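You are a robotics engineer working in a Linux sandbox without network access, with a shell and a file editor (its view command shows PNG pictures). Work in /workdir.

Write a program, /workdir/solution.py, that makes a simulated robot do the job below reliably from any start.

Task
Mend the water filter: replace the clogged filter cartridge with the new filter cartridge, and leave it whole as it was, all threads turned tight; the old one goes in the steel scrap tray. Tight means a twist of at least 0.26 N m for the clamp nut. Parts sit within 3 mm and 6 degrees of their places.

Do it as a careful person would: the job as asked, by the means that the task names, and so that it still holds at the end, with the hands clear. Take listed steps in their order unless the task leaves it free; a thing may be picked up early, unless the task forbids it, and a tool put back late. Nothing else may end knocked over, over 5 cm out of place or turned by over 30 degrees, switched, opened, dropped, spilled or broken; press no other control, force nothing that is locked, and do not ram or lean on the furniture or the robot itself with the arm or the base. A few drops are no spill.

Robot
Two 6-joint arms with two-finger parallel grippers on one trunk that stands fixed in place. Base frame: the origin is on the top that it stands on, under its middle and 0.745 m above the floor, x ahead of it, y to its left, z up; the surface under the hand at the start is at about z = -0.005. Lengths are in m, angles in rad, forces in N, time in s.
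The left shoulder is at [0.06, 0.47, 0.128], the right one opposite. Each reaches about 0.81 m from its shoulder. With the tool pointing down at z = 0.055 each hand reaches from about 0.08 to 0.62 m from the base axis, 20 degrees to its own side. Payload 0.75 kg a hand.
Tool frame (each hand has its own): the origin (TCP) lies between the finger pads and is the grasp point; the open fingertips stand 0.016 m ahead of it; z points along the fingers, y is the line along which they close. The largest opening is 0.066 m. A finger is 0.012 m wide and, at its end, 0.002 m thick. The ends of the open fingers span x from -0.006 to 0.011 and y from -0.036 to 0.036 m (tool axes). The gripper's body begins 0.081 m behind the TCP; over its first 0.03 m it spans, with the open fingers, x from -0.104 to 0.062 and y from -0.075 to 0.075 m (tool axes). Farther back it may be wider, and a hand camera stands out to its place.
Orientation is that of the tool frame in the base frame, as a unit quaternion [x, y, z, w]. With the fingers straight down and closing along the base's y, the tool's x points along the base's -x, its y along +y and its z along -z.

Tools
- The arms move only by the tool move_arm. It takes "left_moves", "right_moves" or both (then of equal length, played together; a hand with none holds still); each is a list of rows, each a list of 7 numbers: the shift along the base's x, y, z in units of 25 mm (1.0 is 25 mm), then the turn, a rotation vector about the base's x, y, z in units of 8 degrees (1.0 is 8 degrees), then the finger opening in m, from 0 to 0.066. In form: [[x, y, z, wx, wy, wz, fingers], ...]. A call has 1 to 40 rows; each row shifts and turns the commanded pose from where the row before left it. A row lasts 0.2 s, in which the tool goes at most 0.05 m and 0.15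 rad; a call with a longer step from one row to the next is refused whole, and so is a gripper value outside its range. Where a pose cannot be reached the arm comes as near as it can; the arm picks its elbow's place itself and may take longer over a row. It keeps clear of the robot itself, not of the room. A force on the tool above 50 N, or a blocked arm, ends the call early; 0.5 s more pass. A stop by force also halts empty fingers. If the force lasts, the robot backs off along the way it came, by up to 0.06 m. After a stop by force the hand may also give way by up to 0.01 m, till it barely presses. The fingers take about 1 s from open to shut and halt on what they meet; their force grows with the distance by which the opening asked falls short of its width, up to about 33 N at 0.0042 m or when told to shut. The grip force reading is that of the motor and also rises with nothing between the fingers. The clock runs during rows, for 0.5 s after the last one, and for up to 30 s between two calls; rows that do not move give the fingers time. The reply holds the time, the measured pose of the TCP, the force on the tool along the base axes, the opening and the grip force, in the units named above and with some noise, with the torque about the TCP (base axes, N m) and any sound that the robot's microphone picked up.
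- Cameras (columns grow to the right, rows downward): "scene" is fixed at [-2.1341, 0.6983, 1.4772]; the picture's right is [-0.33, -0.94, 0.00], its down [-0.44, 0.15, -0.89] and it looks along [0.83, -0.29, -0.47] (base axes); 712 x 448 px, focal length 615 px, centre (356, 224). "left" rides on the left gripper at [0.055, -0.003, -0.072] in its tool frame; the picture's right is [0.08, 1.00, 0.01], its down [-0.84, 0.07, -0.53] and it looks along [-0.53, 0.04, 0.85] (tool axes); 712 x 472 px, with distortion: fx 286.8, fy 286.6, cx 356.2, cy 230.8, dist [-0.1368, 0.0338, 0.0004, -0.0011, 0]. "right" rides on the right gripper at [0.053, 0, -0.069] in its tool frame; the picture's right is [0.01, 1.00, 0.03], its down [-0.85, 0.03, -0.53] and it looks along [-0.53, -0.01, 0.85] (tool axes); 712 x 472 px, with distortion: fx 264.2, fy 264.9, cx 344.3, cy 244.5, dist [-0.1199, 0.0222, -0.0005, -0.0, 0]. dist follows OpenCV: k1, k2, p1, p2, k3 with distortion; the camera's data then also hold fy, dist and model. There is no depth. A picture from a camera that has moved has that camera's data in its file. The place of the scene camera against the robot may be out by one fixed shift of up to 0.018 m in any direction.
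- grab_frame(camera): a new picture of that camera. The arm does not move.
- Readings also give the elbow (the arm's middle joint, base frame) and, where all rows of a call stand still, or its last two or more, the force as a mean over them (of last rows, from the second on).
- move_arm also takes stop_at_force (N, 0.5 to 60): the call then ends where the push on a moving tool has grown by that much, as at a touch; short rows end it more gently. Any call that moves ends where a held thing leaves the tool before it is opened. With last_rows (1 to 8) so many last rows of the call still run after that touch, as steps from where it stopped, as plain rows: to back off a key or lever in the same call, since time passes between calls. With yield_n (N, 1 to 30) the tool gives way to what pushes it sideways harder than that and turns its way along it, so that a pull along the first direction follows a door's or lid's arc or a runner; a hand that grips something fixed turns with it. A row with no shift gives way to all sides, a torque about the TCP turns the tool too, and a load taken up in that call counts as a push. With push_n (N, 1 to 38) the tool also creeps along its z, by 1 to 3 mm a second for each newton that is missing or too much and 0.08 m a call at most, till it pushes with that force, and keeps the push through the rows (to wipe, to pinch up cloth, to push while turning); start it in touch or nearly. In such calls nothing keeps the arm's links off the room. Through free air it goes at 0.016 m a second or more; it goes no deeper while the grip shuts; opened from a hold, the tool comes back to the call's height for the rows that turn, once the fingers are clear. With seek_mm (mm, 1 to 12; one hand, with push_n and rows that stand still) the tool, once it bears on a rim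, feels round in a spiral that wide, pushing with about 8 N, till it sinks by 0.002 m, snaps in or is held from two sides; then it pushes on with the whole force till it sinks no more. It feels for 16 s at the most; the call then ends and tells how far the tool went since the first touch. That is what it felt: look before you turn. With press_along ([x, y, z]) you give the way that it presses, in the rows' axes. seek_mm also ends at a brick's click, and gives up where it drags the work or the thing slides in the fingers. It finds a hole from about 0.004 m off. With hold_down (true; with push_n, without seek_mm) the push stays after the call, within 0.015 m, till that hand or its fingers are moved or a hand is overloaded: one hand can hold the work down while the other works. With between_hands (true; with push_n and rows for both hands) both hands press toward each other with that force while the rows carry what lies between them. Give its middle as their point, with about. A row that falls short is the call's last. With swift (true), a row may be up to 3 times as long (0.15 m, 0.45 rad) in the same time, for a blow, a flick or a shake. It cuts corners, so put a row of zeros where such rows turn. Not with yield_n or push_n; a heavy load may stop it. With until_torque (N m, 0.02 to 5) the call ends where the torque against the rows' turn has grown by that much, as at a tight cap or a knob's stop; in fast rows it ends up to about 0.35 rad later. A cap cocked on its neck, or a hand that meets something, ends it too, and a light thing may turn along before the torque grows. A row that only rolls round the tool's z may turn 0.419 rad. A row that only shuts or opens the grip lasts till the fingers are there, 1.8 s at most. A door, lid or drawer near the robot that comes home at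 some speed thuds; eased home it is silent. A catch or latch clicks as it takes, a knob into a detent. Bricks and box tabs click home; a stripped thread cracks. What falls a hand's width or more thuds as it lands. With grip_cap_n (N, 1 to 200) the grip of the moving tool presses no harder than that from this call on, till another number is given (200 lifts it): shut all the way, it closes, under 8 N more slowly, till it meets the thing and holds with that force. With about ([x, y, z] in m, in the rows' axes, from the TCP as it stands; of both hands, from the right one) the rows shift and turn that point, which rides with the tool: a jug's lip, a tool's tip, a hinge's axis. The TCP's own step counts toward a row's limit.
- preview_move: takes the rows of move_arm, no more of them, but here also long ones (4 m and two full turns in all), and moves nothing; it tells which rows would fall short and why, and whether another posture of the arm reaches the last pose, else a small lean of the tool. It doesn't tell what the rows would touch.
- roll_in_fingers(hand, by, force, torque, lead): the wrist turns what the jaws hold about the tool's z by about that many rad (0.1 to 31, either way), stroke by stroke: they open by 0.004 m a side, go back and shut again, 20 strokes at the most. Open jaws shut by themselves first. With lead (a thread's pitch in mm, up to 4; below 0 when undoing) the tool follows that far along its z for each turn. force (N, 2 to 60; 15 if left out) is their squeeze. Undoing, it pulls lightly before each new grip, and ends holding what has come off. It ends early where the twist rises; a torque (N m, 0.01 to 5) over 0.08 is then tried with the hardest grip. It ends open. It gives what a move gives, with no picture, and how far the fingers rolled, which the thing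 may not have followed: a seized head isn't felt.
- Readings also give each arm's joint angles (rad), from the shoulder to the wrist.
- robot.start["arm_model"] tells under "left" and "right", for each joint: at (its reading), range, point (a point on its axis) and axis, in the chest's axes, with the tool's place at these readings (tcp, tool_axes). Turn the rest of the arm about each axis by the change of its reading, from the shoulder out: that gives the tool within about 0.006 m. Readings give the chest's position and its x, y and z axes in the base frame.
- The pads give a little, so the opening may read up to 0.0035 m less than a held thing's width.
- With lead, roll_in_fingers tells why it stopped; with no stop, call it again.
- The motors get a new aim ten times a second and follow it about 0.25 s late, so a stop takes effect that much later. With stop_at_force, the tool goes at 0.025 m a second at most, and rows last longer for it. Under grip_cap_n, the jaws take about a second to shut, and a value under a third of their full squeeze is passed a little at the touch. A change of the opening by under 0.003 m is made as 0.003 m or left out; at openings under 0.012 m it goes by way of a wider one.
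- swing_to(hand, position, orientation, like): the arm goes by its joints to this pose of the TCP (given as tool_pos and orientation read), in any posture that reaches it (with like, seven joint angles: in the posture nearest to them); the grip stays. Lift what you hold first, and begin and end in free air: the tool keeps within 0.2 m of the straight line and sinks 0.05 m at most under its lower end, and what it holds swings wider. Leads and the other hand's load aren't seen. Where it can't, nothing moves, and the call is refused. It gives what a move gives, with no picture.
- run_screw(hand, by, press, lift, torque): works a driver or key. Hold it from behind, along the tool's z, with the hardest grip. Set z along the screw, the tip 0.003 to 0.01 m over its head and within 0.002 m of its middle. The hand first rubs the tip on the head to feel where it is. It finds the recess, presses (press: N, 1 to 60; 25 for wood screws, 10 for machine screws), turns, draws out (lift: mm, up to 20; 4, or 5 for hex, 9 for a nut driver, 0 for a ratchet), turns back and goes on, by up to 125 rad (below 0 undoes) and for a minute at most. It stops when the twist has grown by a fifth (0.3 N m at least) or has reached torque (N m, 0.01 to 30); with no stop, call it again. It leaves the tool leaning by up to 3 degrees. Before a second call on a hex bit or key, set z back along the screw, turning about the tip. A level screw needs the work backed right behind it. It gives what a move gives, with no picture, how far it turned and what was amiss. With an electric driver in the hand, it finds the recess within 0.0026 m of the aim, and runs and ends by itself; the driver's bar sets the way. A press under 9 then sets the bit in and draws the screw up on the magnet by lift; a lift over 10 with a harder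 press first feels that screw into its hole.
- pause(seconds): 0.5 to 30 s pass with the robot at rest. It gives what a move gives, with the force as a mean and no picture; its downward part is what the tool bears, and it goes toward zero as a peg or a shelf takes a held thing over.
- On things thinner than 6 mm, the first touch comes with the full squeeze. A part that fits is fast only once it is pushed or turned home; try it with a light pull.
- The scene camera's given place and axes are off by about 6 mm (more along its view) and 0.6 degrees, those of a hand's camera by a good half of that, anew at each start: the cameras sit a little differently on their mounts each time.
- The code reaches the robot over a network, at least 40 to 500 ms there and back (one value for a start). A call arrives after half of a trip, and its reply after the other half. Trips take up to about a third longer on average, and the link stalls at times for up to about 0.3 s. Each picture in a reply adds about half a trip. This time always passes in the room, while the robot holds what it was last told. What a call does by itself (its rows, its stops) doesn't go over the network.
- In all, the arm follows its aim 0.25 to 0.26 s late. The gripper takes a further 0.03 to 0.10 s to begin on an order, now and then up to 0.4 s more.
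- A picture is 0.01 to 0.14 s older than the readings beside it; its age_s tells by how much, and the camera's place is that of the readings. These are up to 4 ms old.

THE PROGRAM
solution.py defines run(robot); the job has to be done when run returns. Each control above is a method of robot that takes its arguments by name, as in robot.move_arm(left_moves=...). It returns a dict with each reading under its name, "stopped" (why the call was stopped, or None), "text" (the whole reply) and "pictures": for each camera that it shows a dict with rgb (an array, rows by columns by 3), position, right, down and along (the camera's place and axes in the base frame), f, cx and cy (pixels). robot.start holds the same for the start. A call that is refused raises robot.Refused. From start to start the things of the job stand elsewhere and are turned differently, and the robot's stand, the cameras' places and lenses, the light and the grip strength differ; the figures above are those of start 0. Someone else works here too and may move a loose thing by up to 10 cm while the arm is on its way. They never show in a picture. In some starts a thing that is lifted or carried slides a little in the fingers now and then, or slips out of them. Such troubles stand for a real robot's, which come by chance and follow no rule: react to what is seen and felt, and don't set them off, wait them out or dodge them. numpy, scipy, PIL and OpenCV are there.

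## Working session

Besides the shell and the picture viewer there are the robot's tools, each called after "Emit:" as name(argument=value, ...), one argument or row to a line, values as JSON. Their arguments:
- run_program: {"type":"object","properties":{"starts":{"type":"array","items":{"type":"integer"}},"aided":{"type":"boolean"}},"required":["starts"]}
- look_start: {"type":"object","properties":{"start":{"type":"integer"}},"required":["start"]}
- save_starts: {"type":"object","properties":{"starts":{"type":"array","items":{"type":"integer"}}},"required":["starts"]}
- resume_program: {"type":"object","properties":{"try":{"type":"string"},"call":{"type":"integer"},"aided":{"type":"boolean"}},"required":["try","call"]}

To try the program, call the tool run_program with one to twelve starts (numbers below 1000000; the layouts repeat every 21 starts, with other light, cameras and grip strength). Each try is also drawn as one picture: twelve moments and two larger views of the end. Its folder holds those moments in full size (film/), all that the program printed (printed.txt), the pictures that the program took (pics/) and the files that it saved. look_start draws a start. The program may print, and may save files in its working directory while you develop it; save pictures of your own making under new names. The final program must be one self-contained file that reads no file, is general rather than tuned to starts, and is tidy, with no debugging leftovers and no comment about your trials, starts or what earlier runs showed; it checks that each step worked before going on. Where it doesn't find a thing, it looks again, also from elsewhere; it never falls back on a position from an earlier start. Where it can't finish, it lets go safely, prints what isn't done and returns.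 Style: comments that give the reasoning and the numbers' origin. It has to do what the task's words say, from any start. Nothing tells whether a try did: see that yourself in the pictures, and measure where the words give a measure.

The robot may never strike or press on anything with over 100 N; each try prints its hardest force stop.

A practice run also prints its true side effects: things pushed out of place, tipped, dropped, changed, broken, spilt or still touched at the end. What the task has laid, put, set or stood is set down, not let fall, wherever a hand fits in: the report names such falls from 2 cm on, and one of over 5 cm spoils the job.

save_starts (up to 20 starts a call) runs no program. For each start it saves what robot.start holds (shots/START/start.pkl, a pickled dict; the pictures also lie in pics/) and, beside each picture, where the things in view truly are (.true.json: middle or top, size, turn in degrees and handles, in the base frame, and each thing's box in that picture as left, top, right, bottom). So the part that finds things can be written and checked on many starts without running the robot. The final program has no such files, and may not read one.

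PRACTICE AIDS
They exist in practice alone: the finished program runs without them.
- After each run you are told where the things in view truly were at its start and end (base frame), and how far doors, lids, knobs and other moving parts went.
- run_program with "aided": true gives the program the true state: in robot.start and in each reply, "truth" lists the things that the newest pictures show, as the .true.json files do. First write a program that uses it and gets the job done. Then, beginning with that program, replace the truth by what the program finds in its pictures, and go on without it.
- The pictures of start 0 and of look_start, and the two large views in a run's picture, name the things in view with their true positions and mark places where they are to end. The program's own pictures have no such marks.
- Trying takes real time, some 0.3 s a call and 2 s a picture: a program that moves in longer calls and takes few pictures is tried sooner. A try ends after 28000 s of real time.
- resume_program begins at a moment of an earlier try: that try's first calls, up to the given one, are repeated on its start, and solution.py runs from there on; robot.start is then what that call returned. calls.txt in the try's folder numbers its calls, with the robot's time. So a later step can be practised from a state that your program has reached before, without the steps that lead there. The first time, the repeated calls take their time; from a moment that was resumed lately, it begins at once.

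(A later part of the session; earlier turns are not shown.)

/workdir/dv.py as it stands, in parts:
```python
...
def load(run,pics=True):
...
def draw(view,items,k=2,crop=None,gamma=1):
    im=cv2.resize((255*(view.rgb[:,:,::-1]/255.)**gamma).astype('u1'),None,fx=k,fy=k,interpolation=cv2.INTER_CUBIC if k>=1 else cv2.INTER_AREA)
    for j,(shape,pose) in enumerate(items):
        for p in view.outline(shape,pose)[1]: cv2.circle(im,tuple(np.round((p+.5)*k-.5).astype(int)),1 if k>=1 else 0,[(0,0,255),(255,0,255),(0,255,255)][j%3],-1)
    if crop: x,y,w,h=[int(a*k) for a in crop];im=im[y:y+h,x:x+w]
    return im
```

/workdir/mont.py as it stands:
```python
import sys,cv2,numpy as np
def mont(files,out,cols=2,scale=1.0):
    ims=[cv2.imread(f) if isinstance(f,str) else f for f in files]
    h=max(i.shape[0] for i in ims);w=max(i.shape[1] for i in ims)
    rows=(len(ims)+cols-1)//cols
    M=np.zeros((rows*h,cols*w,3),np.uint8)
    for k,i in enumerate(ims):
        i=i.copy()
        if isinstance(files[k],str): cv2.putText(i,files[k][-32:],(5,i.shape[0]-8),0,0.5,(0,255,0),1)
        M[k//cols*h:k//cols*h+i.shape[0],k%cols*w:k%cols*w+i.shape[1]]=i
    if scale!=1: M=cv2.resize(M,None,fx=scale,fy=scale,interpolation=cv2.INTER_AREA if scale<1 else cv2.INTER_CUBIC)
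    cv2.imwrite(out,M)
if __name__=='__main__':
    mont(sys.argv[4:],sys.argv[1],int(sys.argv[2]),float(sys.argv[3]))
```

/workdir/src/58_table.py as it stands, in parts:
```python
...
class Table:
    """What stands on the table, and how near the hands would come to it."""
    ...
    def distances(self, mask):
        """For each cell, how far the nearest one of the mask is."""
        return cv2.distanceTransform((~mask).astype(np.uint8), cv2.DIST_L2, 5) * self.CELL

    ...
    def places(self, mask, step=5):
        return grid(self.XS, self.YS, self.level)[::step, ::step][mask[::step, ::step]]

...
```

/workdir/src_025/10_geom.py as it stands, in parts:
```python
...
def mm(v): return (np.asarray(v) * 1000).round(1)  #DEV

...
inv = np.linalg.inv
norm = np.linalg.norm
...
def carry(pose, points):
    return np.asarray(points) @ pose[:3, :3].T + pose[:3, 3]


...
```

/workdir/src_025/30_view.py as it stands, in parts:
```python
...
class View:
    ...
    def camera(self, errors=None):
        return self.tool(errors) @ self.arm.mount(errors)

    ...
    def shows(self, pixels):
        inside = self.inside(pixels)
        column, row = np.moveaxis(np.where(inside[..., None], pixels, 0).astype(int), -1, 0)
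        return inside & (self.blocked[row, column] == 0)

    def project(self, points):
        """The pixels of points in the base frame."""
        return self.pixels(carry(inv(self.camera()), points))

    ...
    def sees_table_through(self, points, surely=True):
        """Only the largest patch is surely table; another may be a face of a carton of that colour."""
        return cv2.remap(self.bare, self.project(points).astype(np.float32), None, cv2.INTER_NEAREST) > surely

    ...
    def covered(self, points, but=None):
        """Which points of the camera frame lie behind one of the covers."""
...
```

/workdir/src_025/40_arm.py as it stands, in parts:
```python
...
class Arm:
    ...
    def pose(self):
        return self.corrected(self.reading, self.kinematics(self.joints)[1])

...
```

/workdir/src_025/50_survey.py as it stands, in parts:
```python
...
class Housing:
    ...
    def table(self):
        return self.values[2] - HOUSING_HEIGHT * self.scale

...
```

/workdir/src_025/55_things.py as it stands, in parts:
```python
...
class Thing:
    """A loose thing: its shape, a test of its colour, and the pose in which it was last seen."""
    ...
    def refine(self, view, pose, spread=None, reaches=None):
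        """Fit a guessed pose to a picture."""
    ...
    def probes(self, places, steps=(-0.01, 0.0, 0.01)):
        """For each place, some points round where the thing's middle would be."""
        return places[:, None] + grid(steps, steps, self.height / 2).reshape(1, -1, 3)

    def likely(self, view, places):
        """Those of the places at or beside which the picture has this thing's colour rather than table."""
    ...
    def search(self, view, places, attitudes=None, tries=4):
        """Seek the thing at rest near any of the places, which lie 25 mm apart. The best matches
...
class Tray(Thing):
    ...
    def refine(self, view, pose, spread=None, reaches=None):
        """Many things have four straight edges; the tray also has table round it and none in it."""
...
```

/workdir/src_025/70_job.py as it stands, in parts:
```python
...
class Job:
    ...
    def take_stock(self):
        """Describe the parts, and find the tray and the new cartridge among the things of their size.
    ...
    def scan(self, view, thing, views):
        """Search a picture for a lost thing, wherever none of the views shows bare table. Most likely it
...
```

View /workdir/runs/026_start217/film.png

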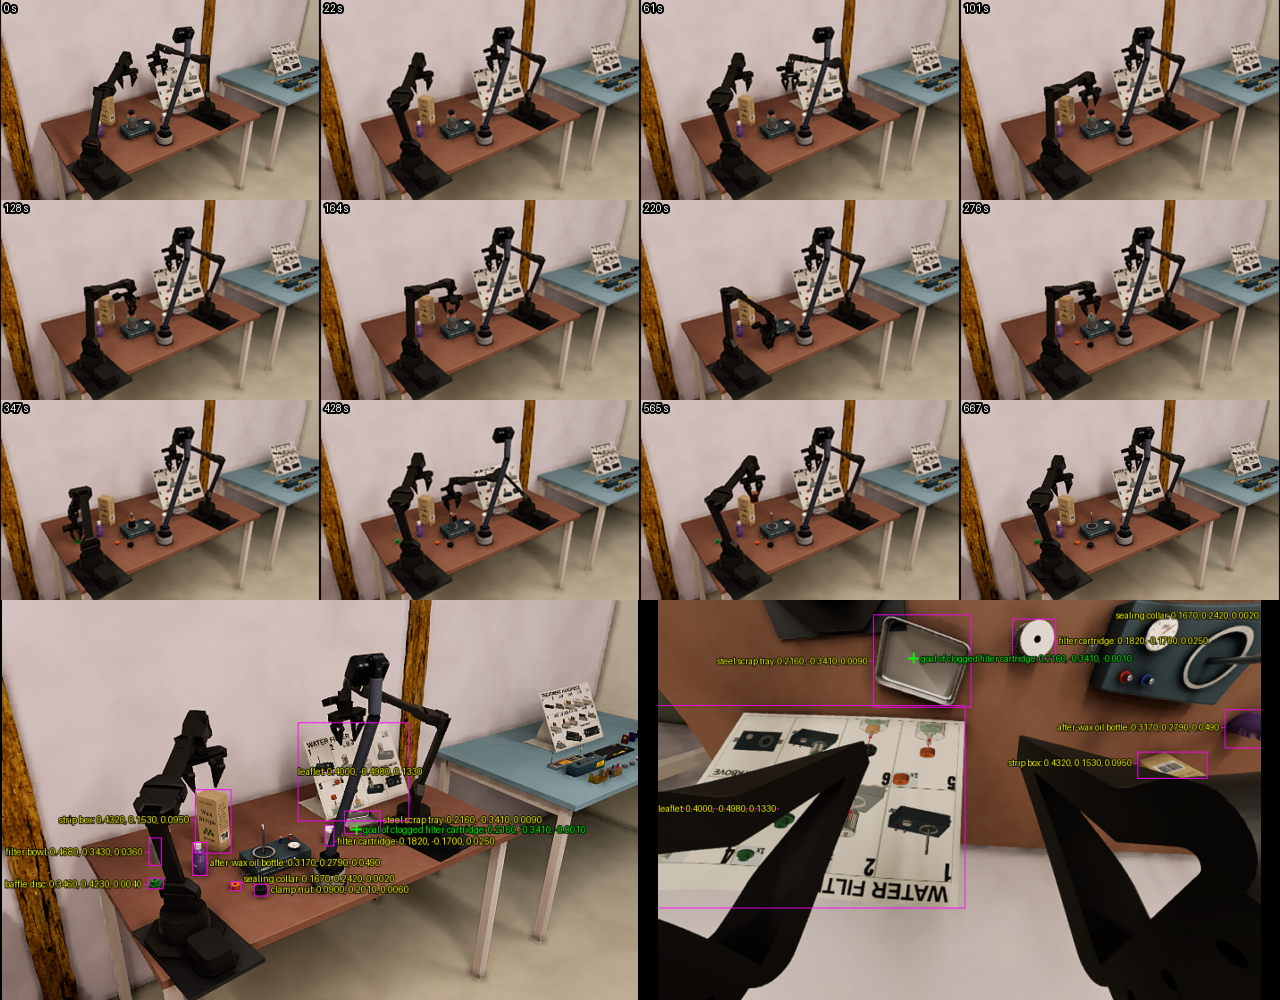

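```bash
cd /workdir && cat src/55_things.py && grep -n 'tray' runs/026_start217/log.txt | head -4 | cut -c1-200; grep -n -A12 'TRAY' src/20_shapes.py | head -40; python3 - <<'EOF'
from dv import *
d=load('026_start217'); V=d['views']
mont([cv2.putText(V[i].rgb[:,:,::-1].copy(),str(i),(5,30),0,1,(0,255,255),2) for i in range(44,53)],'v/a.png',3,0.7)
EOF
```

```text
# ------------------------------------------------------------- loose things

SEEN = 0.6          # the share of a thing's outline that has to lie on edges
CLEAR = 0.75        # a share that other things' edges seldom make up
LIKELY = 0.9        # the backing that one clear picture gives
CERTAIN = 1.3       # and that of three such pictures or two nearly perfect ones
Find = collections.namedtuple('Find', 'score pose view')


def best_of(finds):
    return max(finds, key=lambda find: find.score)


class Thing:
    """A loose thing: its shape, a test of its colour, and the pose in which it was last seen."""
    # How free a fit is in the thing's place (m), turn (rad), and length and width (shares).
    FREE = (0.01, 0.01, 0.003, 0.03, 0.03, 1e-5, 1e-5, 1e-5)
    REACHES = (10, 6, 4, 3, 2)

    def __init__(self, name, shape, scale, coloured, attitudes):
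        self.name, self.shape, self.coloured = name, shape, coloured
        self.size = frame(scale=scale)
        self.corners = scale * np.vstack([piece.corners for piece in shape.pieces])
        self.radius, self.height = self.corners.max(0)[1:]
        self.middle = frame((0, 0, self.height / 2))
        self.attitudes = [frame(turn=(0, 0, yaw * DEG)) @ frame(turn=(0, lean * DEG, 0)) for lean, yaw in attitudes]
        self.pose = None
        self.false_leads = []       # where it was thought to be, but a close look did not find it
        self.blocked = []           # tool poses in which the fingers did not get round it
        self.lost = False           # it left the fingers at that pose and has not been seen since
        self.sure = True            # once it was lost, false till it is seen from nearby, standing upright

    def centre(self, pose=None):
        return ((self.pose if pose is None else pose) @ self.middle)[:3, 3]

    def refine(self, view, pose, spread=None, reaches=None):
        """Fit a guessed pose to a picture."""
        back = inv(view.camera())

        def moved(values):
            return pose @ self.middle @ frame(values[:3], values[3:6], np.r_[1 + values[6:], 1]) @ inv(self.middle)

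        result = fit([(view, self.shape)], lambda values: [back @ moved(values) @ self.size],
                     np.zeros(8), spread or self.FREE, reaches or self.REACHES)
        found = moved(result.values)
        pixels = view.outline(self.shape, back @ found @ self.size)[1]
        if len(pixels) < 30:
            return Find(0.0, pose, view)
        colour = np.median(view.colours((0.7 * pixels + 0.3 * pixels.mean(0))[None])[0], axis=0)
        DEV['colour'] = colour  #DEV
        return Find(result.support[0] * (1 if self.coloured(*colour) else 0.5), found, view)

    def probes(self, places, steps=(-0.01, 0.0, 0.01)):
        """For each place, some points round where the thing's middle would be."""
        return places[:, None] + grid(steps, steps, self.height / 2).reshape(1, -1, 3)

    def likely(self, view, places):
        """Those of the places at or beside which the picture has this thing's colour rather than table."""
        if not len(places):
            return places
        points = self.probes(places)
        pixels = view.project(points)
        alike = self.coloured(*np.moveaxis(view.colours(pixels), -1, 0))
        return places[np.sum(alike & view.shows(pixels) & ~view.sees_table_through(points), axis=1) >= 2]

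    def search(self, view, places, attitudes=None, tries=4):
        """Seek the thing at rest near any of the places, which lie 25 mm apart. The best matches
        are tried, but none twice and only a few at any one spot."""
        rests = [attitude @ inv(self.middle) for attitude in attitudes or self.attitudes]
        rests = [above(rest, -carry(rest, self.corners)[:, 2].min()) for rest in rests]
        guesses = [frame(place) @ rest @ self.size for place in self.likely(view, places) for rest in rests]
        eye, tried, finds = view.camera()[:3, 3], [], []
        reach = int(view.focal[0] * 0.017 / (eye[2] - self.height)) + 2     # half the diagonal between places
        for score, guess, swung in view.slide(self.shape, guesses, reach):
            if score < 0.25 or len(tried) == tries:
                break
            # Go along the line of sight back to the height at which the thing was thought to rest.
            old, new = (self.centre(pose @ inv(self.size)) - eye for pose in (guess, swung))
            pose = stepped(guess @ inv(self.size), new * old[2] / new[2] - old)
            near = [pose - other for other in tried if norm(self.centre(pose) - self.centre(other)) < 0.03]
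            if len(near) < 8 and all(norm(change[:3, 3]) > 0.008 or norm(change[:3, 2]) > 0.1 for change in near):
                tried.append(pose)
                finds.append(self.refine(view, pose, reaches=(6, 4, 3, 2)))
        return finds

    def polished(self, finds):
        """The three best finds. A middling fit may have caught a neighbouring edge, such as a pleat, so it
        is started again from all round for as long as that helps. So many tries also raise a false
        find's score; hence the result counts only if it is a clear one."""
        steps = [k * np.array(step) for k in (-2, -1, 1, 2)
                 for step in ((3 * MM, 0, 0), (0, 3 * MM, 0), (0, 0, 0, 0, 0, 7 * DEG))]
        results = []
        for first in sorted(finds, key=lambda find: -find.score)[:3]:
            find = first
            while 0.3 < find.score < 0.85:
                starts = [stepped(find.pose @ self.middle, step) @ inv(self.middle) for step in steps]
                better = best_of([self.refine(find.view, start, reaches=(4, 3, 2)) for start in starts])
                if better.score < find.score + 0.04:
                    break
                find = better
            results.append(find if find.score > CLEAR else first)
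        return results

    def backed(self, finds):
        """The finds, best first, each with its score raised by all pictures that show the same place."""
        ranked = []
        for find in finds:
            scores = {other.view: other.score for other in sorted(finds, key=lambda other: other.score)
                      if norm(self.centre(other.pose) - self.centre(find.pose)) < max(0.014, 0.4 * self.radius)}
            ranked.append(find._replace(score=find.score + sum(score - SEEN for score in scores.values())))
        return sorted(ranked, key=lambda find: -find.score)


class Tray(Thing):
    FREE = (0.01, 0.01, 0.0005, 0.002, 0.002, 0.1, 0.04, 0.04)
    REACHES = (6, 4, 3, 2)

    def __init__(self):
        super().__init__('scrap tray', TRAY, 1.0, lambda r, g, b: True, [(0, yaw) for yaw in range(0, 180, 10)])

    def refine(self, view, pose, spread=None, reaches=None):
        """Many things have four straight edges; the tray also has table round it and none in it."""
        score, pose, _ = super().refine(view, pose, spread, reaches)
        rim = self.shape.pieces[0].rows[None, :, :3]
        inner, outer, below = (carry(pose, rim * scale) for scale in ((0.8, 0.8, 1), (1.25, 1.25, 1), (1.25, 1.25, 0)))
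        inside, outside = (view.sees_table_through(points, surely=False) for points in (inner, outer))
        if outside.any():       # the steel mirrors the table's tint, but paler
            inside &= norm(view.tints(inner) - np.median(view.tints(outer)[outside], axis=0), axis=2) < 0.12
        outside |= view.sees_table_through(below, surely=False)
        return Find(score - 0.5 * max(0.8 - outside.mean(), 0) - 2 * inside.mean(), pose, view)

    def holds(self, part):
        """Its middle lies 10 mm within the rim, and no higher than that of a standing cartridge."""
        return np.all(np.abs(carry(inv(self.pose), part.centre())) < self.corners[0] + (-0.01, -0.01, 0.012))


class Part(Thing):
    """A part of the filter; all figures are given in mm. seat: the height of its foot on the housing.
    Upright, it is taken with the fingertips at `tips` over its foot, where it has that width; else at
    its waist, where it is widest. bore_at: where its bore begins."""
    # How free a fit is, as in FREE, where more is known about the part.
    ON_ROD = (1e-4, 1e-4, 0.008, 0.001, 0.001, 1e-5, 1e-5, 1e-5)
    LEVEL = (0.002, 0.002, 1e-4, 0.003, 0.003, 1e-5, 1e-5, 1e-5)
    OFFERED = (0.002, 0.002, 0.008, 0.001, 0.001, 1e-5, 1e-5, 1e-5)
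    HELD = (0.005, 0.0015, 0.008, 0.008, 0.04, 1e-5, 1e-5, 1e-5)       # the pads set it square across
    # Lean and its direction (degrees). Where both ends are alike, the first half of them will do.
    ATTITUDES = [(lean, yaw) for lean, step in ((0, 360), (45, 45), (90, 22.5), (135, 45), (180, 360))
                 for yaw in np.arange(0, 360, step)]

    def __init__(self, name, shape, scale, coloured, seat, width, tips, waist, bore_at=0):
        self.reversible = shape in (CARTRIDGE, COLLAR)
        super().__init__(name, shape, scale, coloured, self.ATTITUDES[:len(self.ATTITUDES) // (1 + self.reversible)])
        self.seat, self.width, self.tips, self.waist, self.bore_at = (
            figure * MM * scale for figure in (seat, width, tips, waist, bore_at))
        # The pads' middle lies 2 mm off the tool's axis; only the nut, which is turned, goes on the axis.
        self.hold = frame((2 * MM * (shape is not NUT), 0, TIPS + self.tips), (0, np.pi, 0))

    def reversed(self, pose):
        """The pose with the ends swapped."""
        return pose @ frame((0, 0, self.height), (0, np.pi, 0))


class Bowl(Part):
    """Clear plastic: about a tenth of its outline is too faint to show, and it is the same either way up."""

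    def refine(self, view, pose, spread=None, reaches=None):
        score, pose, _ = super().refine(view, pose, spread, reaches)
        if not self.sure and self.bore_shows(view, self.reversed(pose)) > 1.5 * self.bore_shows(view, pose) + 3:
            pose = self.reversed(pose)
        return Find(score / 0.9, pose, view)

    def bore_shows(self, view, pose):
        """By how many grey levels the bore in the closed end stands out from nearly all that is round it."""
        ring, steps = self.shape.pieces[0].out[::6], np.arange(-3, 4) * MM
        middles = grid(steps, steps, self.bore_at).reshape(-1, 1, 3)
        inner, outer = (view.colours(view.project(carry(pose, middles + radius * MM * ring))) for radius in (2, 7.5))
        change = inner - outer
        return max(np.percentile((change * unit(change.mean(1, keepdims=True))).sum(2), 15, axis=1).max(), 0)


14:[42 75s v19]   SEARCH scrap tray 0 14 3.08 [ 212.8 -344.4   12.5] 0 
15:[42 75s v19] FOUND scrap tray [ 212.8 -344.4   -2.5] 
133:[266 449s v45]   NOTSEEN scrap tray 0.43 [ 193.3 -373.7   -2.5] moved [-19.5 -29.3  -0. ] tilt 0.0 UNSURE centre [ 193.3 -373.7   12.5] 
154:[289 506s v56]   SEARCH scrap tray 2 9 1.42 [206.7 118.2  12.5] 0 
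150:TRAY = Shape(Rim(131, 110, 30))                               # each of its sides may be 7 % off
151-PALM = Shape(Block((-114, -85, -91), (72, 85, -81), 0))       # of a gripper, in the tool frame, and 10 mm round it
152-
153-
```

View /workdir/v/a.png

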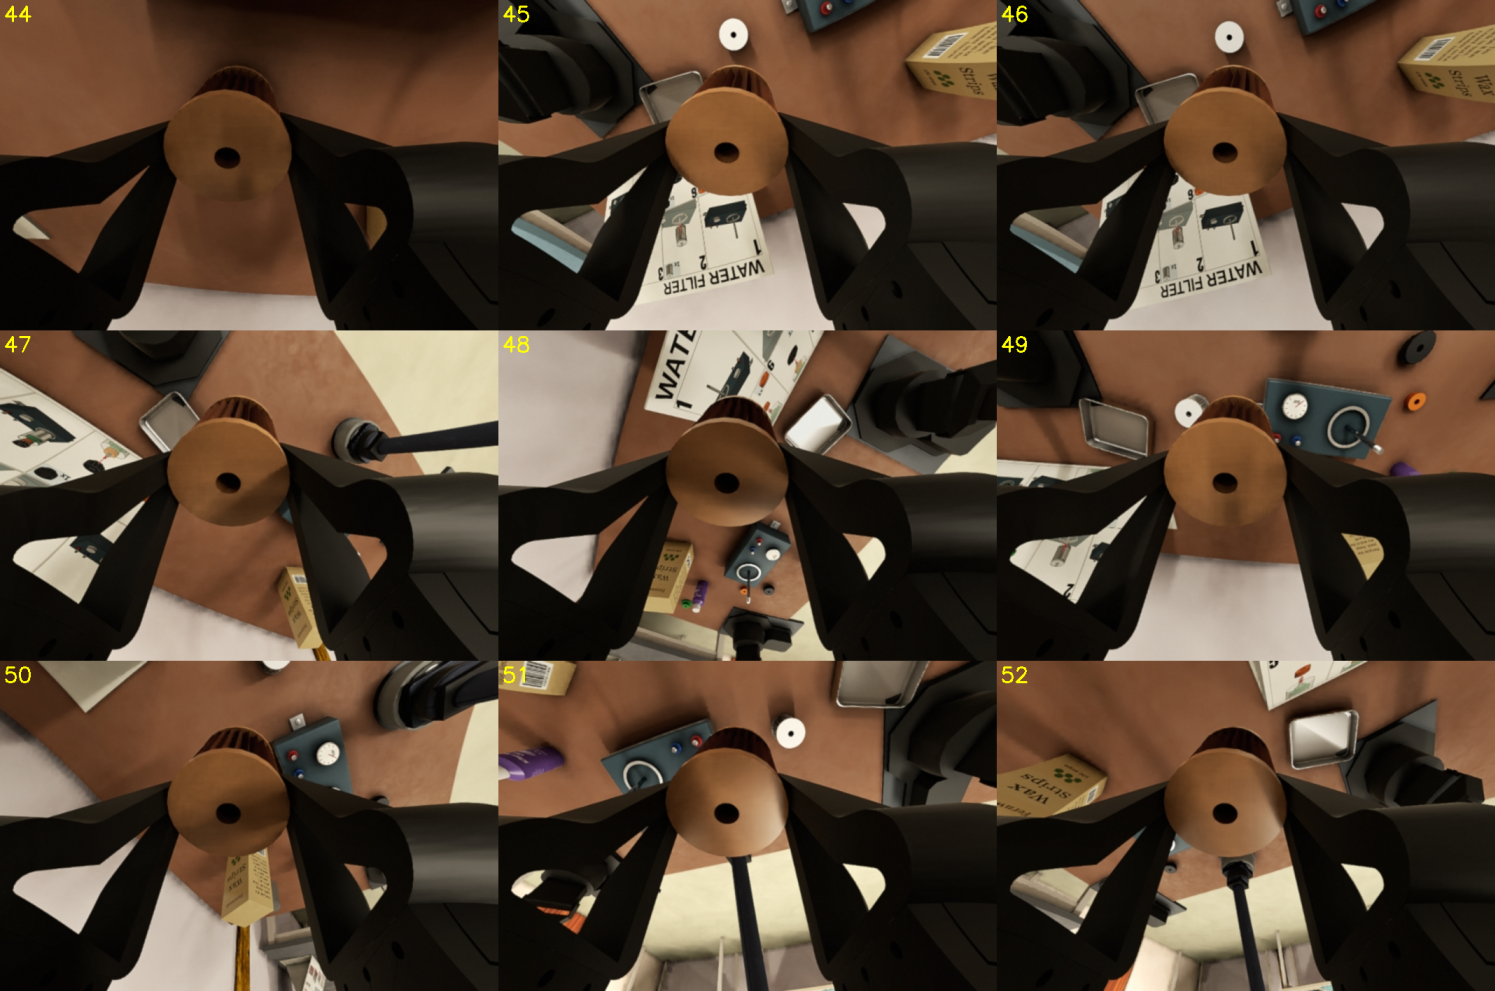

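```bash
cd /workdir && cat src/30_view.py && grep -h -E '(spot|NOTSEEN) scrap tray' runs/02[3-6]*/log.txt | awk '{print $4,$7}' | sort | uniq -c | awk '{printf "%s %s x%s; ", $2,$3,$1}'
```

```text
# ------------------------------------------------------------------- seeing

class View:
    """One picture of a hand camera, with the arm's readings at that moment."""

    def __init__(self, arm, picture):
        self.arm, self.reading, self.joints, self.opening = arm, arm.reading, arm.joints, arm.opening
        self.rgb = cv2.GaussianBlur(np.array(picture['rgb'], np.uint8), (0, 0), 0.6)
        self.focal = np.array([picture['f'], picture.get('fy', picture['f'])])
        self.centre = np.array([picture['cx'], picture['cy']]) - 0.5    # array indices name pixel middles
        self.distortion = picture.get('dist', np.zeros(5))
        self.told = self.told_pose(picture)
        self.jacobian = arm.kinematics(self.joints)[1]
        self.covers = []            # (shape, its pose in the camera frame) of things that hide others
        self.block_fingers()

    @staticmethod
    def told_pose(picture):
        axes = np.c_[picture['right'], picture['down'], picture['along']]
        return frame(picture['position'], rotation_vector(axes))

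    def tool(self, errors=None):
        """The true pose of the tool. The camera's data give the reading with more digits."""
        return self.arm.corrected(self.told @ inv(self.arm.told_mount), self.jacobian, errors)

    def camera(self, errors=None):
        return self.tool(errors) @ self.arm.mount(errors)

    def pixels(self, points):
        """Where points of the camera frame are in the picture; far outside, if it can't show them."""
        depth = np.maximum(points[..., 2], 1e-4)
        x, y = np.clip(points[..., 0] / depth, -3, 3), np.clip(points[..., 1] / depth, -3, 3)
        k1, k2, p1, p2, k3 = self.distortion
        r = x * x + y * y
        gain = np.where(r < 3.5, 1 + r * (k1 + r * (k2 + r * k3)), 2)
        bent = np.stack([x * gain + 2 * p1 * x * y + p2 * (r + 2 * x * x),
                         y * gain + 2 * p2 * x * y + p1 * (r + 2 * y * y)], -1)
        return bent * self.focal + self.centre

    def block_fingers(self):
        self.mount = self.arm.mount()
        self.blocked = np.zeros(self.rgb.shape[:2], np.uint8)
        for side in (-1, 1):
            hull = Fingers(self.opening).placed(Fingers.HULL, side)
            points = carry(inv(self.mount), np.linspace(hull[:, None], hull[None], 9).reshape(-1, 3))
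            points = points[norm(points[:, :2], axis=1) < 1.85 * points[:, 2]]
            cv2.fillConvexPoly(self.blocked, cv2.convexHull(self.pixels(points).astype(np.int32)), 1)
        self.blocked = cv2.dilate(self.blocked, np.ones((9, 9), np.uint8))

    def inside(self, pixels):
        height, width = self.blocked.shape
        return np.all((pixels > 3) & (pixels < (width - 4, height - 4)), axis=-1)

    def shows(self, pixels):
        inside = self.inside(pixels)
        column, row = np.moveaxis(np.where(inside[..., None], pixels, 0).astype(int), -1, 0)
        return inside & (self.blocked[row, column] == 0)

    def project(self, points):
        """The pixels of points in the base frame."""
        return self.pixels(carry(inv(self.camera()), points))

    def colours(self, pixels):
        return cv2.remap(self.rgb, pixels.astype(np.float32), None, cv2.INTER_LINEAR,
                         borderMode=cv2.BORDER_REPLICATE).astype(np.float32)

    def tints(self, points):
        return np.diff(np.log(self.colours(self.project(points)) + 8), axis=2)

    def looks(self):
        """For each pixel two figures of tint and one of brightness, and how fast its colour changes."""
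        soft = np.log(cv2.GaussianBlur(self.rgb.astype(np.float32), (0, 0), 1.4) + 8)
        slope = np.hypot(cv2.Sobel(soft, -1, 1, 0), cv2.Sobel(soft, -1, 0, 1)).max(2) / 8
        return np.dstack([-np.diff(soft, axis=2), soft.mean(2)]), slope

    def bare(self):
        """The large, smooth patches with the table's tint, in light or shadow: 2 in the largest, else 1."""
        (looks, slope), usual = self.looks(), self.arm.table_looks
        depth = looks[..., :2] @ usual[:2] / (usual[:2] @ usual[:2])     # sheen pales it, shadow deepens it
        hue = looks[..., :2] @ unit(usual[1::-1] * (1, -1))
        alike = (np.abs(hue) < 0.09) & (np.abs(depth - 1.05) < 0.55) & (looks[..., 2] < usual[2] + 0.6)
        mask = cv2.erode((alike & (slope < 0.05) & (self.blocked == 0)).astype(np.uint8), np.ones((3, 3)))
        _, labels, statistics, _ = cv2.connectedComponentsWithStats(mask, connectivity=4)
        areas = mask * statistics[labels, cv2.CC_STAT_AREA]
        return ((areas > 1500) * np.where(areas == areas.max(), 2, 1)).astype(np.uint8)

    def sees_table_through(self, points, surely=True):
        """Only the largest patch is surely table; another may be a face of a carton of that colour."""
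        return cv2.remap(self.bare, self.project(points).astype(np.float32), None, cv2.INTER_NEAREST) > surely

    def outline(self, shape, pose):
        """The visible edge points of a shape (pose: in the camera frame), their pixels and normals."""
        rows = shape.outline(inv(pose)[:3, 3])
        points = carry(pose, rows[:, :3])
        pixels = self.pixels(points)
        along = unit(self.pixels(carry(pose, rows[:, :3] + 1e-4 * rows[:, 3:])) - pixels)
        # The camera looks out from between the pads' planes, so the fingers hide nothing in there.
        between = np.abs(carry(self.mount, points)[:, 1]) < self.opening / 2 + 3 * MM
        seen = np.where(between | isinstance(shape, Fingers), self.inside(pixels), self.shows(pixels))
        seen &= ~self.covered(points, but=shape)
        return rows[seen, :3], pixels[seen], along[seen, ::-1] * (-1, 1)

    def covered(self, points, but=None):
        """Which points of the camera frame lie behind one of the covers."""
        hidden = np.zeros(len(points), bool)
        for cover, place in self.covers:
            if cover is not but:
                back = inv(place)
                hidden |= cover.hides(carry(back, points), back[:3, 3], 1.5 * MM)
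        return hidden

    def edges(self, pixels, normals, reach):
        """For each point, how far along its normal the clearest edge lies, and its strength."""
        steps = np.arange(-reach - 1, reach + 1.1, 0.5)
        lines = pixels[:, None] + steps[:, None] * normals[:, None]
        beside = normals[:, None, ::-1] * (-1, 1)
        profile = sum(self.colours(lines + k * beside) for k in (-1, 0, 1)) / 3
        slope = norm(profile[:, 2:] - profile[:, :-2], axis=2)
        before, here, after, steps = slope[:, :-2], slope[:, 1:-1], slope[:, 2:], steps[2:-2]
        peaks = here * ((here >= before) & (here >= after))
        best = np.arange(len(pixels)), np.argmax(peaks * np.exp(-0.5 * (steps / reach) ** 2), axis=1)
        bend = np.minimum(before[best] - 2 * here[best] + after[best], -1e-6)
        return steps[best[1]] + 0.25 * np.clip((before[best] - after[best]) / bend, -1, 1), peaks[best]

    def edge_maps(self, border):
        """For eight directions: how much of an edge with that normal lies at or beside each pixel."""
        soft = cv2.GaussianBlur(self.rgb.astype(np.float32), (0, 0), 0.8)
        dx, dy = cv2.Sobel(soft, -1, 1, 0, scale=1 / 8), cv2.Sobel(soft, -1, 0, 1, scale=1 / 8)
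        xx, xy, yy = (dx * dx).sum(2), (dx * dy).sum(2), (dy * dy).sum(2)
        maps = []
        for angle in np.arange(8) * np.pi / 8:
            c, s = float(np.cos(angle)), float(np.sin(angle))
            across = np.abs(c * c * xx + 2 * c * s * xy + s * s * yy)
            edge = np.clip((np.sqrt(across) - 1.5 * np.sqrt(np.abs(xx + yy - across))) / 8, 0, 1)
            edge = cv2.GaussianBlur(cv2.dilate(edge, np.ones((3, 3))), (0, 0), 1.2)
            edge[self.blocked > 0] = 0.2        # what is hidden speaks neither for nor against
            maps.append(np.pad(edge, border, constant_values=0.2))
        return maps

    def slide(self, shape, guesses, reach):
        """Slide the outline of each guessed pose (base frame) over the picture, by up to reach pixels.
        Gives, best first: the score (0 to 1), the guess, and the guess swung round the camera to
        where it matched."""
        maps, camera, found = self.edge_maps(reach), self.camera(), []
        back = inv(camera)
        for guess in guesses:
            points, pixels, normals = self.outline(shape, back @ guess)
            if len(points) < 30:
                continue
            kinds = np.round(np.arctan2(normals[:, 1], normals[:, 0]) * 8 / np.pi).astype(int) % 8
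            score = sum(maps[kind][row:row + 2 * reach + 1, column:column + 2 * reach + 1]
                        for (column, row), kind in zip(np.round(pixels).astype(int), kinds)) / len(points)
            shift = np.array(np.unravel_index(score.argmax(), score.shape))[::-1] - reach
            found.append((score.max(), guess, carry(back @ guess, points).mean(0), shift))
        for score, guess, middle, shift in sorted(found, key=lambda entry: -entry[0]):
            swing = np.cross(unit(middle), self.ray(self.pixels(middle) + shift))
            yield score, guess, camera @ frame(turn=swing) @ back @ guess

    def ray(self, pixel):
        point = np.r_[(pixel - self.centre) / self.focal, 1]
        for _ in range(8):
            point[:2] += (pixel - self.pixels(point)) / self.focal
        return unit(point)


Fit = collections.namedtuple('Fit', 'values support count')


def fit(sightings, poses, start, spread, reaches=(6, 4, 3, 2), prior=None, guesses=None):
    """Adjust some values till the shapes' outlines lie on the pictures' edges.

    sightings: pairs of view and shape. poses(values): each shape's pose in its camera frame.
    The values are drawn toward `prior` as far as `spread` says. Edges are sought within each
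    of the reaches (pixels) in turn, at first round the `guesses` if there are any.
    Support is, for each sighting, the share of its outline that found an edge."""
    values, spread = np.array(start, float), np.array(spread, float)
    prior = values.copy() if prior is None else prior
    for reach in reaches:
        matches = []
        for (view, shape), pose in zip(sightings, guesses or poses(values)):
            points, pixels, normals = view.outline(shape, pose)
            shift, strength = view.edges(pixels, normals, reach) if len(points) else np.zeros((2, 0))
            matches.append((view, points, pixels + shift[:, None] * normals, normals, strength > 3))
        found = np.concatenate([match[4] for match in matches])

        def misses(trial):
            return np.concatenate([((view.pixels(carry(pose, points)) - edge) * normals).sum(1)
                                   for (view, points, edge, normals, _), pose in zip(matches, poses(trial))])

        # Gauss-Newton. Edges far from the outline belong to something else and count little.
        for tolerance in (50, 10, 3) if guesses else (reach / 3, reach / 4):
            miss = misses(values)
            slopes = np.array([misses(values + step) - miss for step in np.diag(spread * 1e-3)]) * 1e3
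            weighted = slopes * found / (1 + (miss / tolerance) ** 2)
            values -= spread * np.linalg.solve(weighted @ slopes.T + np.eye(len(values)),
                                               weighted @ miss + (values - prior) / spread)
        guesses = None
    counts = [len(match[1]) for match in matches]
    hits = np.split(found & (np.abs(misses(values)) < 1), np.cumsum(counts)[:-1])
    return Fit(values, np.array([hit.sum() / max(len(hit), 1) for hit in hits]), np.array(counts))


NOTSEEN 0.43 x1; spot 0.64 x1; spot 0.65 x2; spot 0.66 x1; spot 0.67 x1; spot 0.68 x1; spot 0.69 x1; spot 0.72 x3; spot 0.74 x1; spot 0.76 x1; spot 0.77 x2; spot 0.78 x1; spot 0.79 x1; spot 0.8 x5; spot 0.81 x1; spot 0.82 x3; spot 0.83 x4; spot 0.84 x2; spot 0.85 x3; spot 0.86 x1; spot 0.87 x2; spot 0.88 x5; spot 0.89 x3; spot 0.9 x4; spot 0.91 x6; spot 0.92 x4; spot 0.93 x2; spot 0.94 x2; spot 0.95 x8; spot 0.96 x7; spot 0.97 x2; spot 0.98 x7; spot 0.99 x4; spot 1.0 x9; 
```

```bash
cd /workdir && cat > t26.py <<'EOF'
from dv import *
d=load('026_start217'); V=d['views']; j=d['state']['job']
j.views=V[:20]; j.table=Table(j.housing,j.arms,V[:20]); j.active=j.worker
for a in j.arms: a.bumps.clear()
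j.take_stock(); t=j.tray; print(mm(t.pose[:3,3]))
ims=[]
for i in (45,46,47,48,49,51,52,53):
    v=V[i]; f0=Thing.refine(t,v,t.pose); f=t.refine(v,t.pose)
    print(i,round(f0.score,2),round(f.score,2),mm(f.pose[:3,3]), v.sees_table_through(t.probes(t.pose[None,:3,3])).mean())
    im=draw(v,[(t.shape,inv(v.camera())@f.pose)],k=1); ims.append(im)
h=j.table.heights; m=cv2.applyColorMap((h/.29*255).astype('u1'),cv2.COLORMAP_JET); m[h==0]=255; m[j.table.taken&(h==0)]=200; ims.append(cv2.resize(m[::-1,::-1],(712,472)))
mont(ims,'v/a.png',3,0.7)
EOF
python3 t26.py
```

```text
[ 213.2 -337.9   -2.5]
45 0.0 -0.28 [ 213.2 -337.9   -2.5] 0.0
46 0.0 -0.29 [ 213.2 -337.9   -2.5] 0.0
47 0.93 0.65 [ 208.2 -342.3   -2.5] 0.0
48 1.0 0.66 [ 212.5 -341.3   -2.5] 0.0
49 0.98 0.82 [ 213.4 -338.1   -2.5] 0.0
51 1.0 0.78 [ 214.6 -341.    -2.5] 0.0
52 0.98 0.77 [ 212.5 -341.6   -2.5] 0.0
53 1.0 0.72 [ 210.5 -338.6   -2.5] 0.0
```

View /workdir/v/a.png

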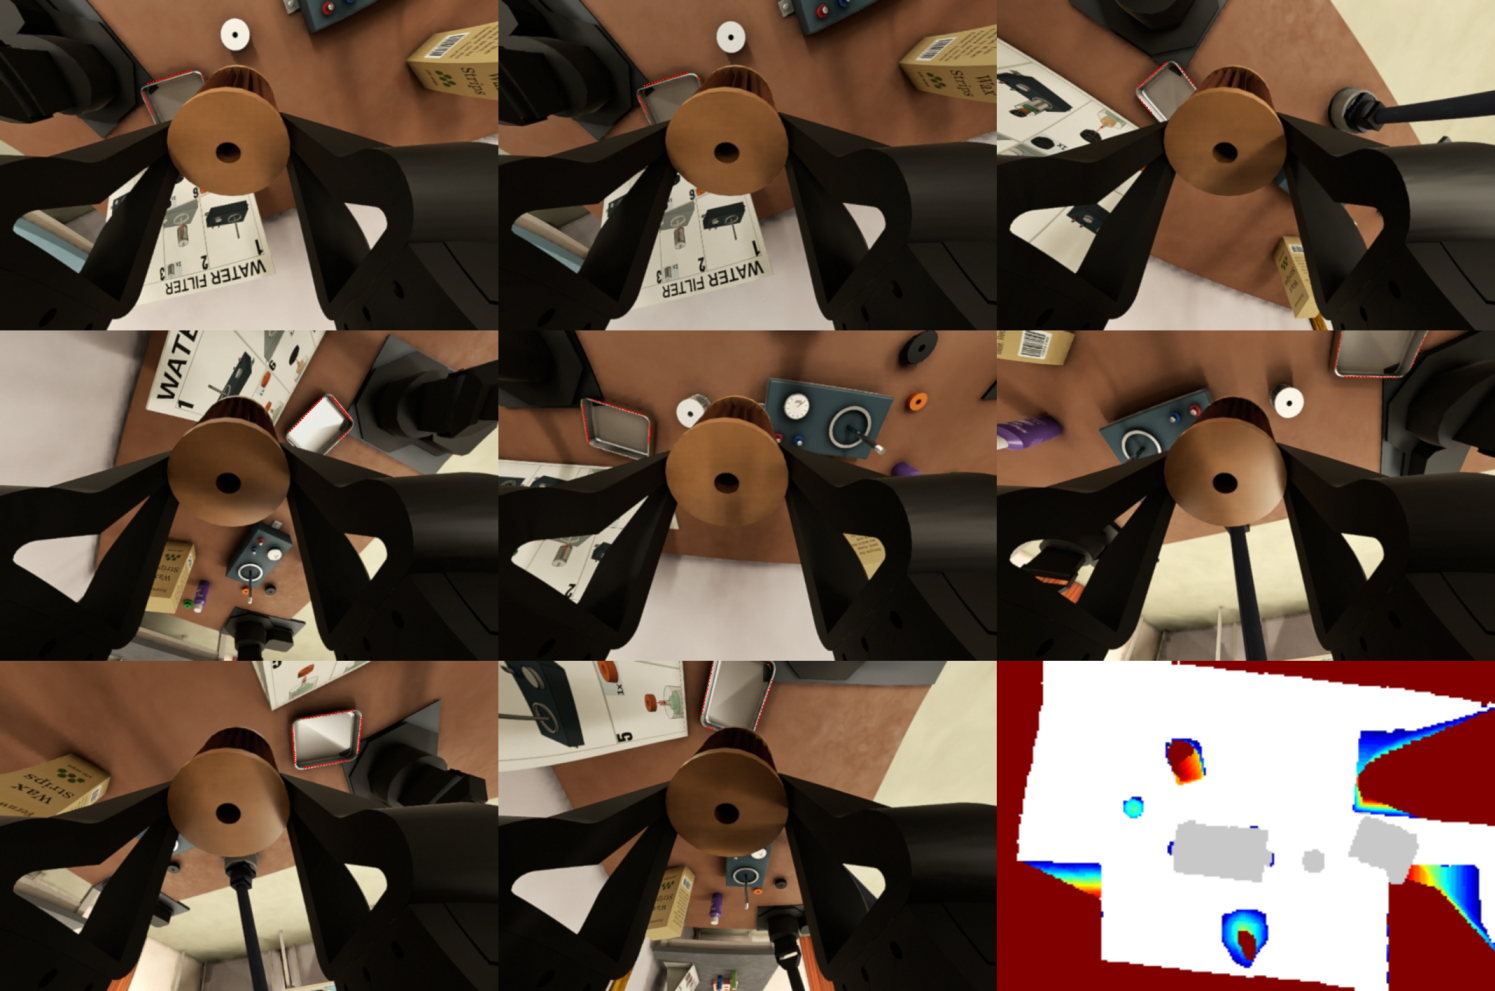

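```bash
cd /workdir && cat > t27.py <<'EOF'
from dv import *
d=load('026_start217'); V=d['views']; j=d['state']['job']
j.views=V[:20]; j.table=Table(j.housing,j.arms,V[:20]); j.active=j.worker
for a in j.arms: a.bumps.clear()
j.take_stock(); t=j.tray; print(mm(t.pose[:3,3]),t.radius, norm(t.pose[:3,:3],axis=0)); t.sure=False; T=j.table
for i in range(45,57):
    v=V[i]
    pl=T.places(T.distances(T.heights == 0) < t.radius + 0.03); pl=pl[norm(pl-t.pose[:3,3],axis=1)<.02]
    span=np.array([-t.radius,t.radius])
    whole=v.shows(v.project(t.probes(pl,span))).all(1); cov=v.covered(carry(inv(v.camera()) @ t.middle, pl))
    fs=t.search(v,pl)
    print(i,whole,cov,len(t.likely(v,pl)),[round(f.score,2) for f in fs],[(round(f.score,2),mm(f.pose[:2,3]).tolist()) for f in j.scan(v,t,V[46:i+1] or [v])][:3])
EOF
python3 t27.py
```

```text
[ 213.2 -337.9   -2.5] 0.055 [1.0093 1.0005 1.    ]
45 [False False] [False  True] 2 [np.float64(-0.28), np.float64(-0.28), np.float64(-0.29), np.float64(-0.28)] []
46 [False False] [False  True] 2 [np.float64(-0.29), np.float64(-0.3), np.float64(-0.31), np.float64(0.36)] []
47 [False False] [False  True] 2 [np.float64(0.68), np.float64(-0.28), np.float64(0.18), np.float64(0.29)] []
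48 [False False] [False False] 2 [np.float64(0.66), np.float64(0.07), np.float64(-0.06), np.float64(0.55)] []
49 [False False] [False False] 2 [np.float64(0.82), np.float64(0.71), np.float64(0.67), np.float64(0.57)] []
50 [False False] [False False] 0 [] []
51 [False False] [False False] 2 [np.float64(0.75), np.float64(0.78), np.float64(-0.24), np.float64(0.61)] []
52 [False  True] [False False] 2 [np.float64(0.79), np.float64(0.75), np.float64(0.63), np.float64(-0.22)] [(np.float64(0.75), [220.7, -344.7]), (np.float64(0.7), [215.0, -342.6]), (np.float64(0.65), [225.1, -332.6])]
53 [False False] [False False] 2 [np.float64(0.0), np.float64(0.73), np.float64(0.46), np.float64(-0.19)] [(np.float64(0.75), [206.6, 119.5]), (np.float64(0.69), [210.8, -337.7]), (np.float64(0.66), [219.1, 138.8])]
54 [False False] [False False] 0 [] [(np.float64(0.71), [212.8, 115.1]), (np.float64(0.67), [197.3, 5.1]), (np.float64(0.65), [213.2, 98.1])]
55 [ True  True] [False False] 2 [np.float64(0.71), np.float64(0.65), np.float64(0.26), np.float64(0.08)] [(np.float64(0.69), [211.3, 113.4]), (np.float64(0.7), [196.6, -2.4]), (np.float64(0.65), [203.8, -3.3])]
56 [False False] [False False] 0 [] [(np.float64(0.63), [205.7, 107.3]), (np.float64(0.62), [204.0, 92.6]), (np.float64(0.63), [205.7, 107.3])]
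```

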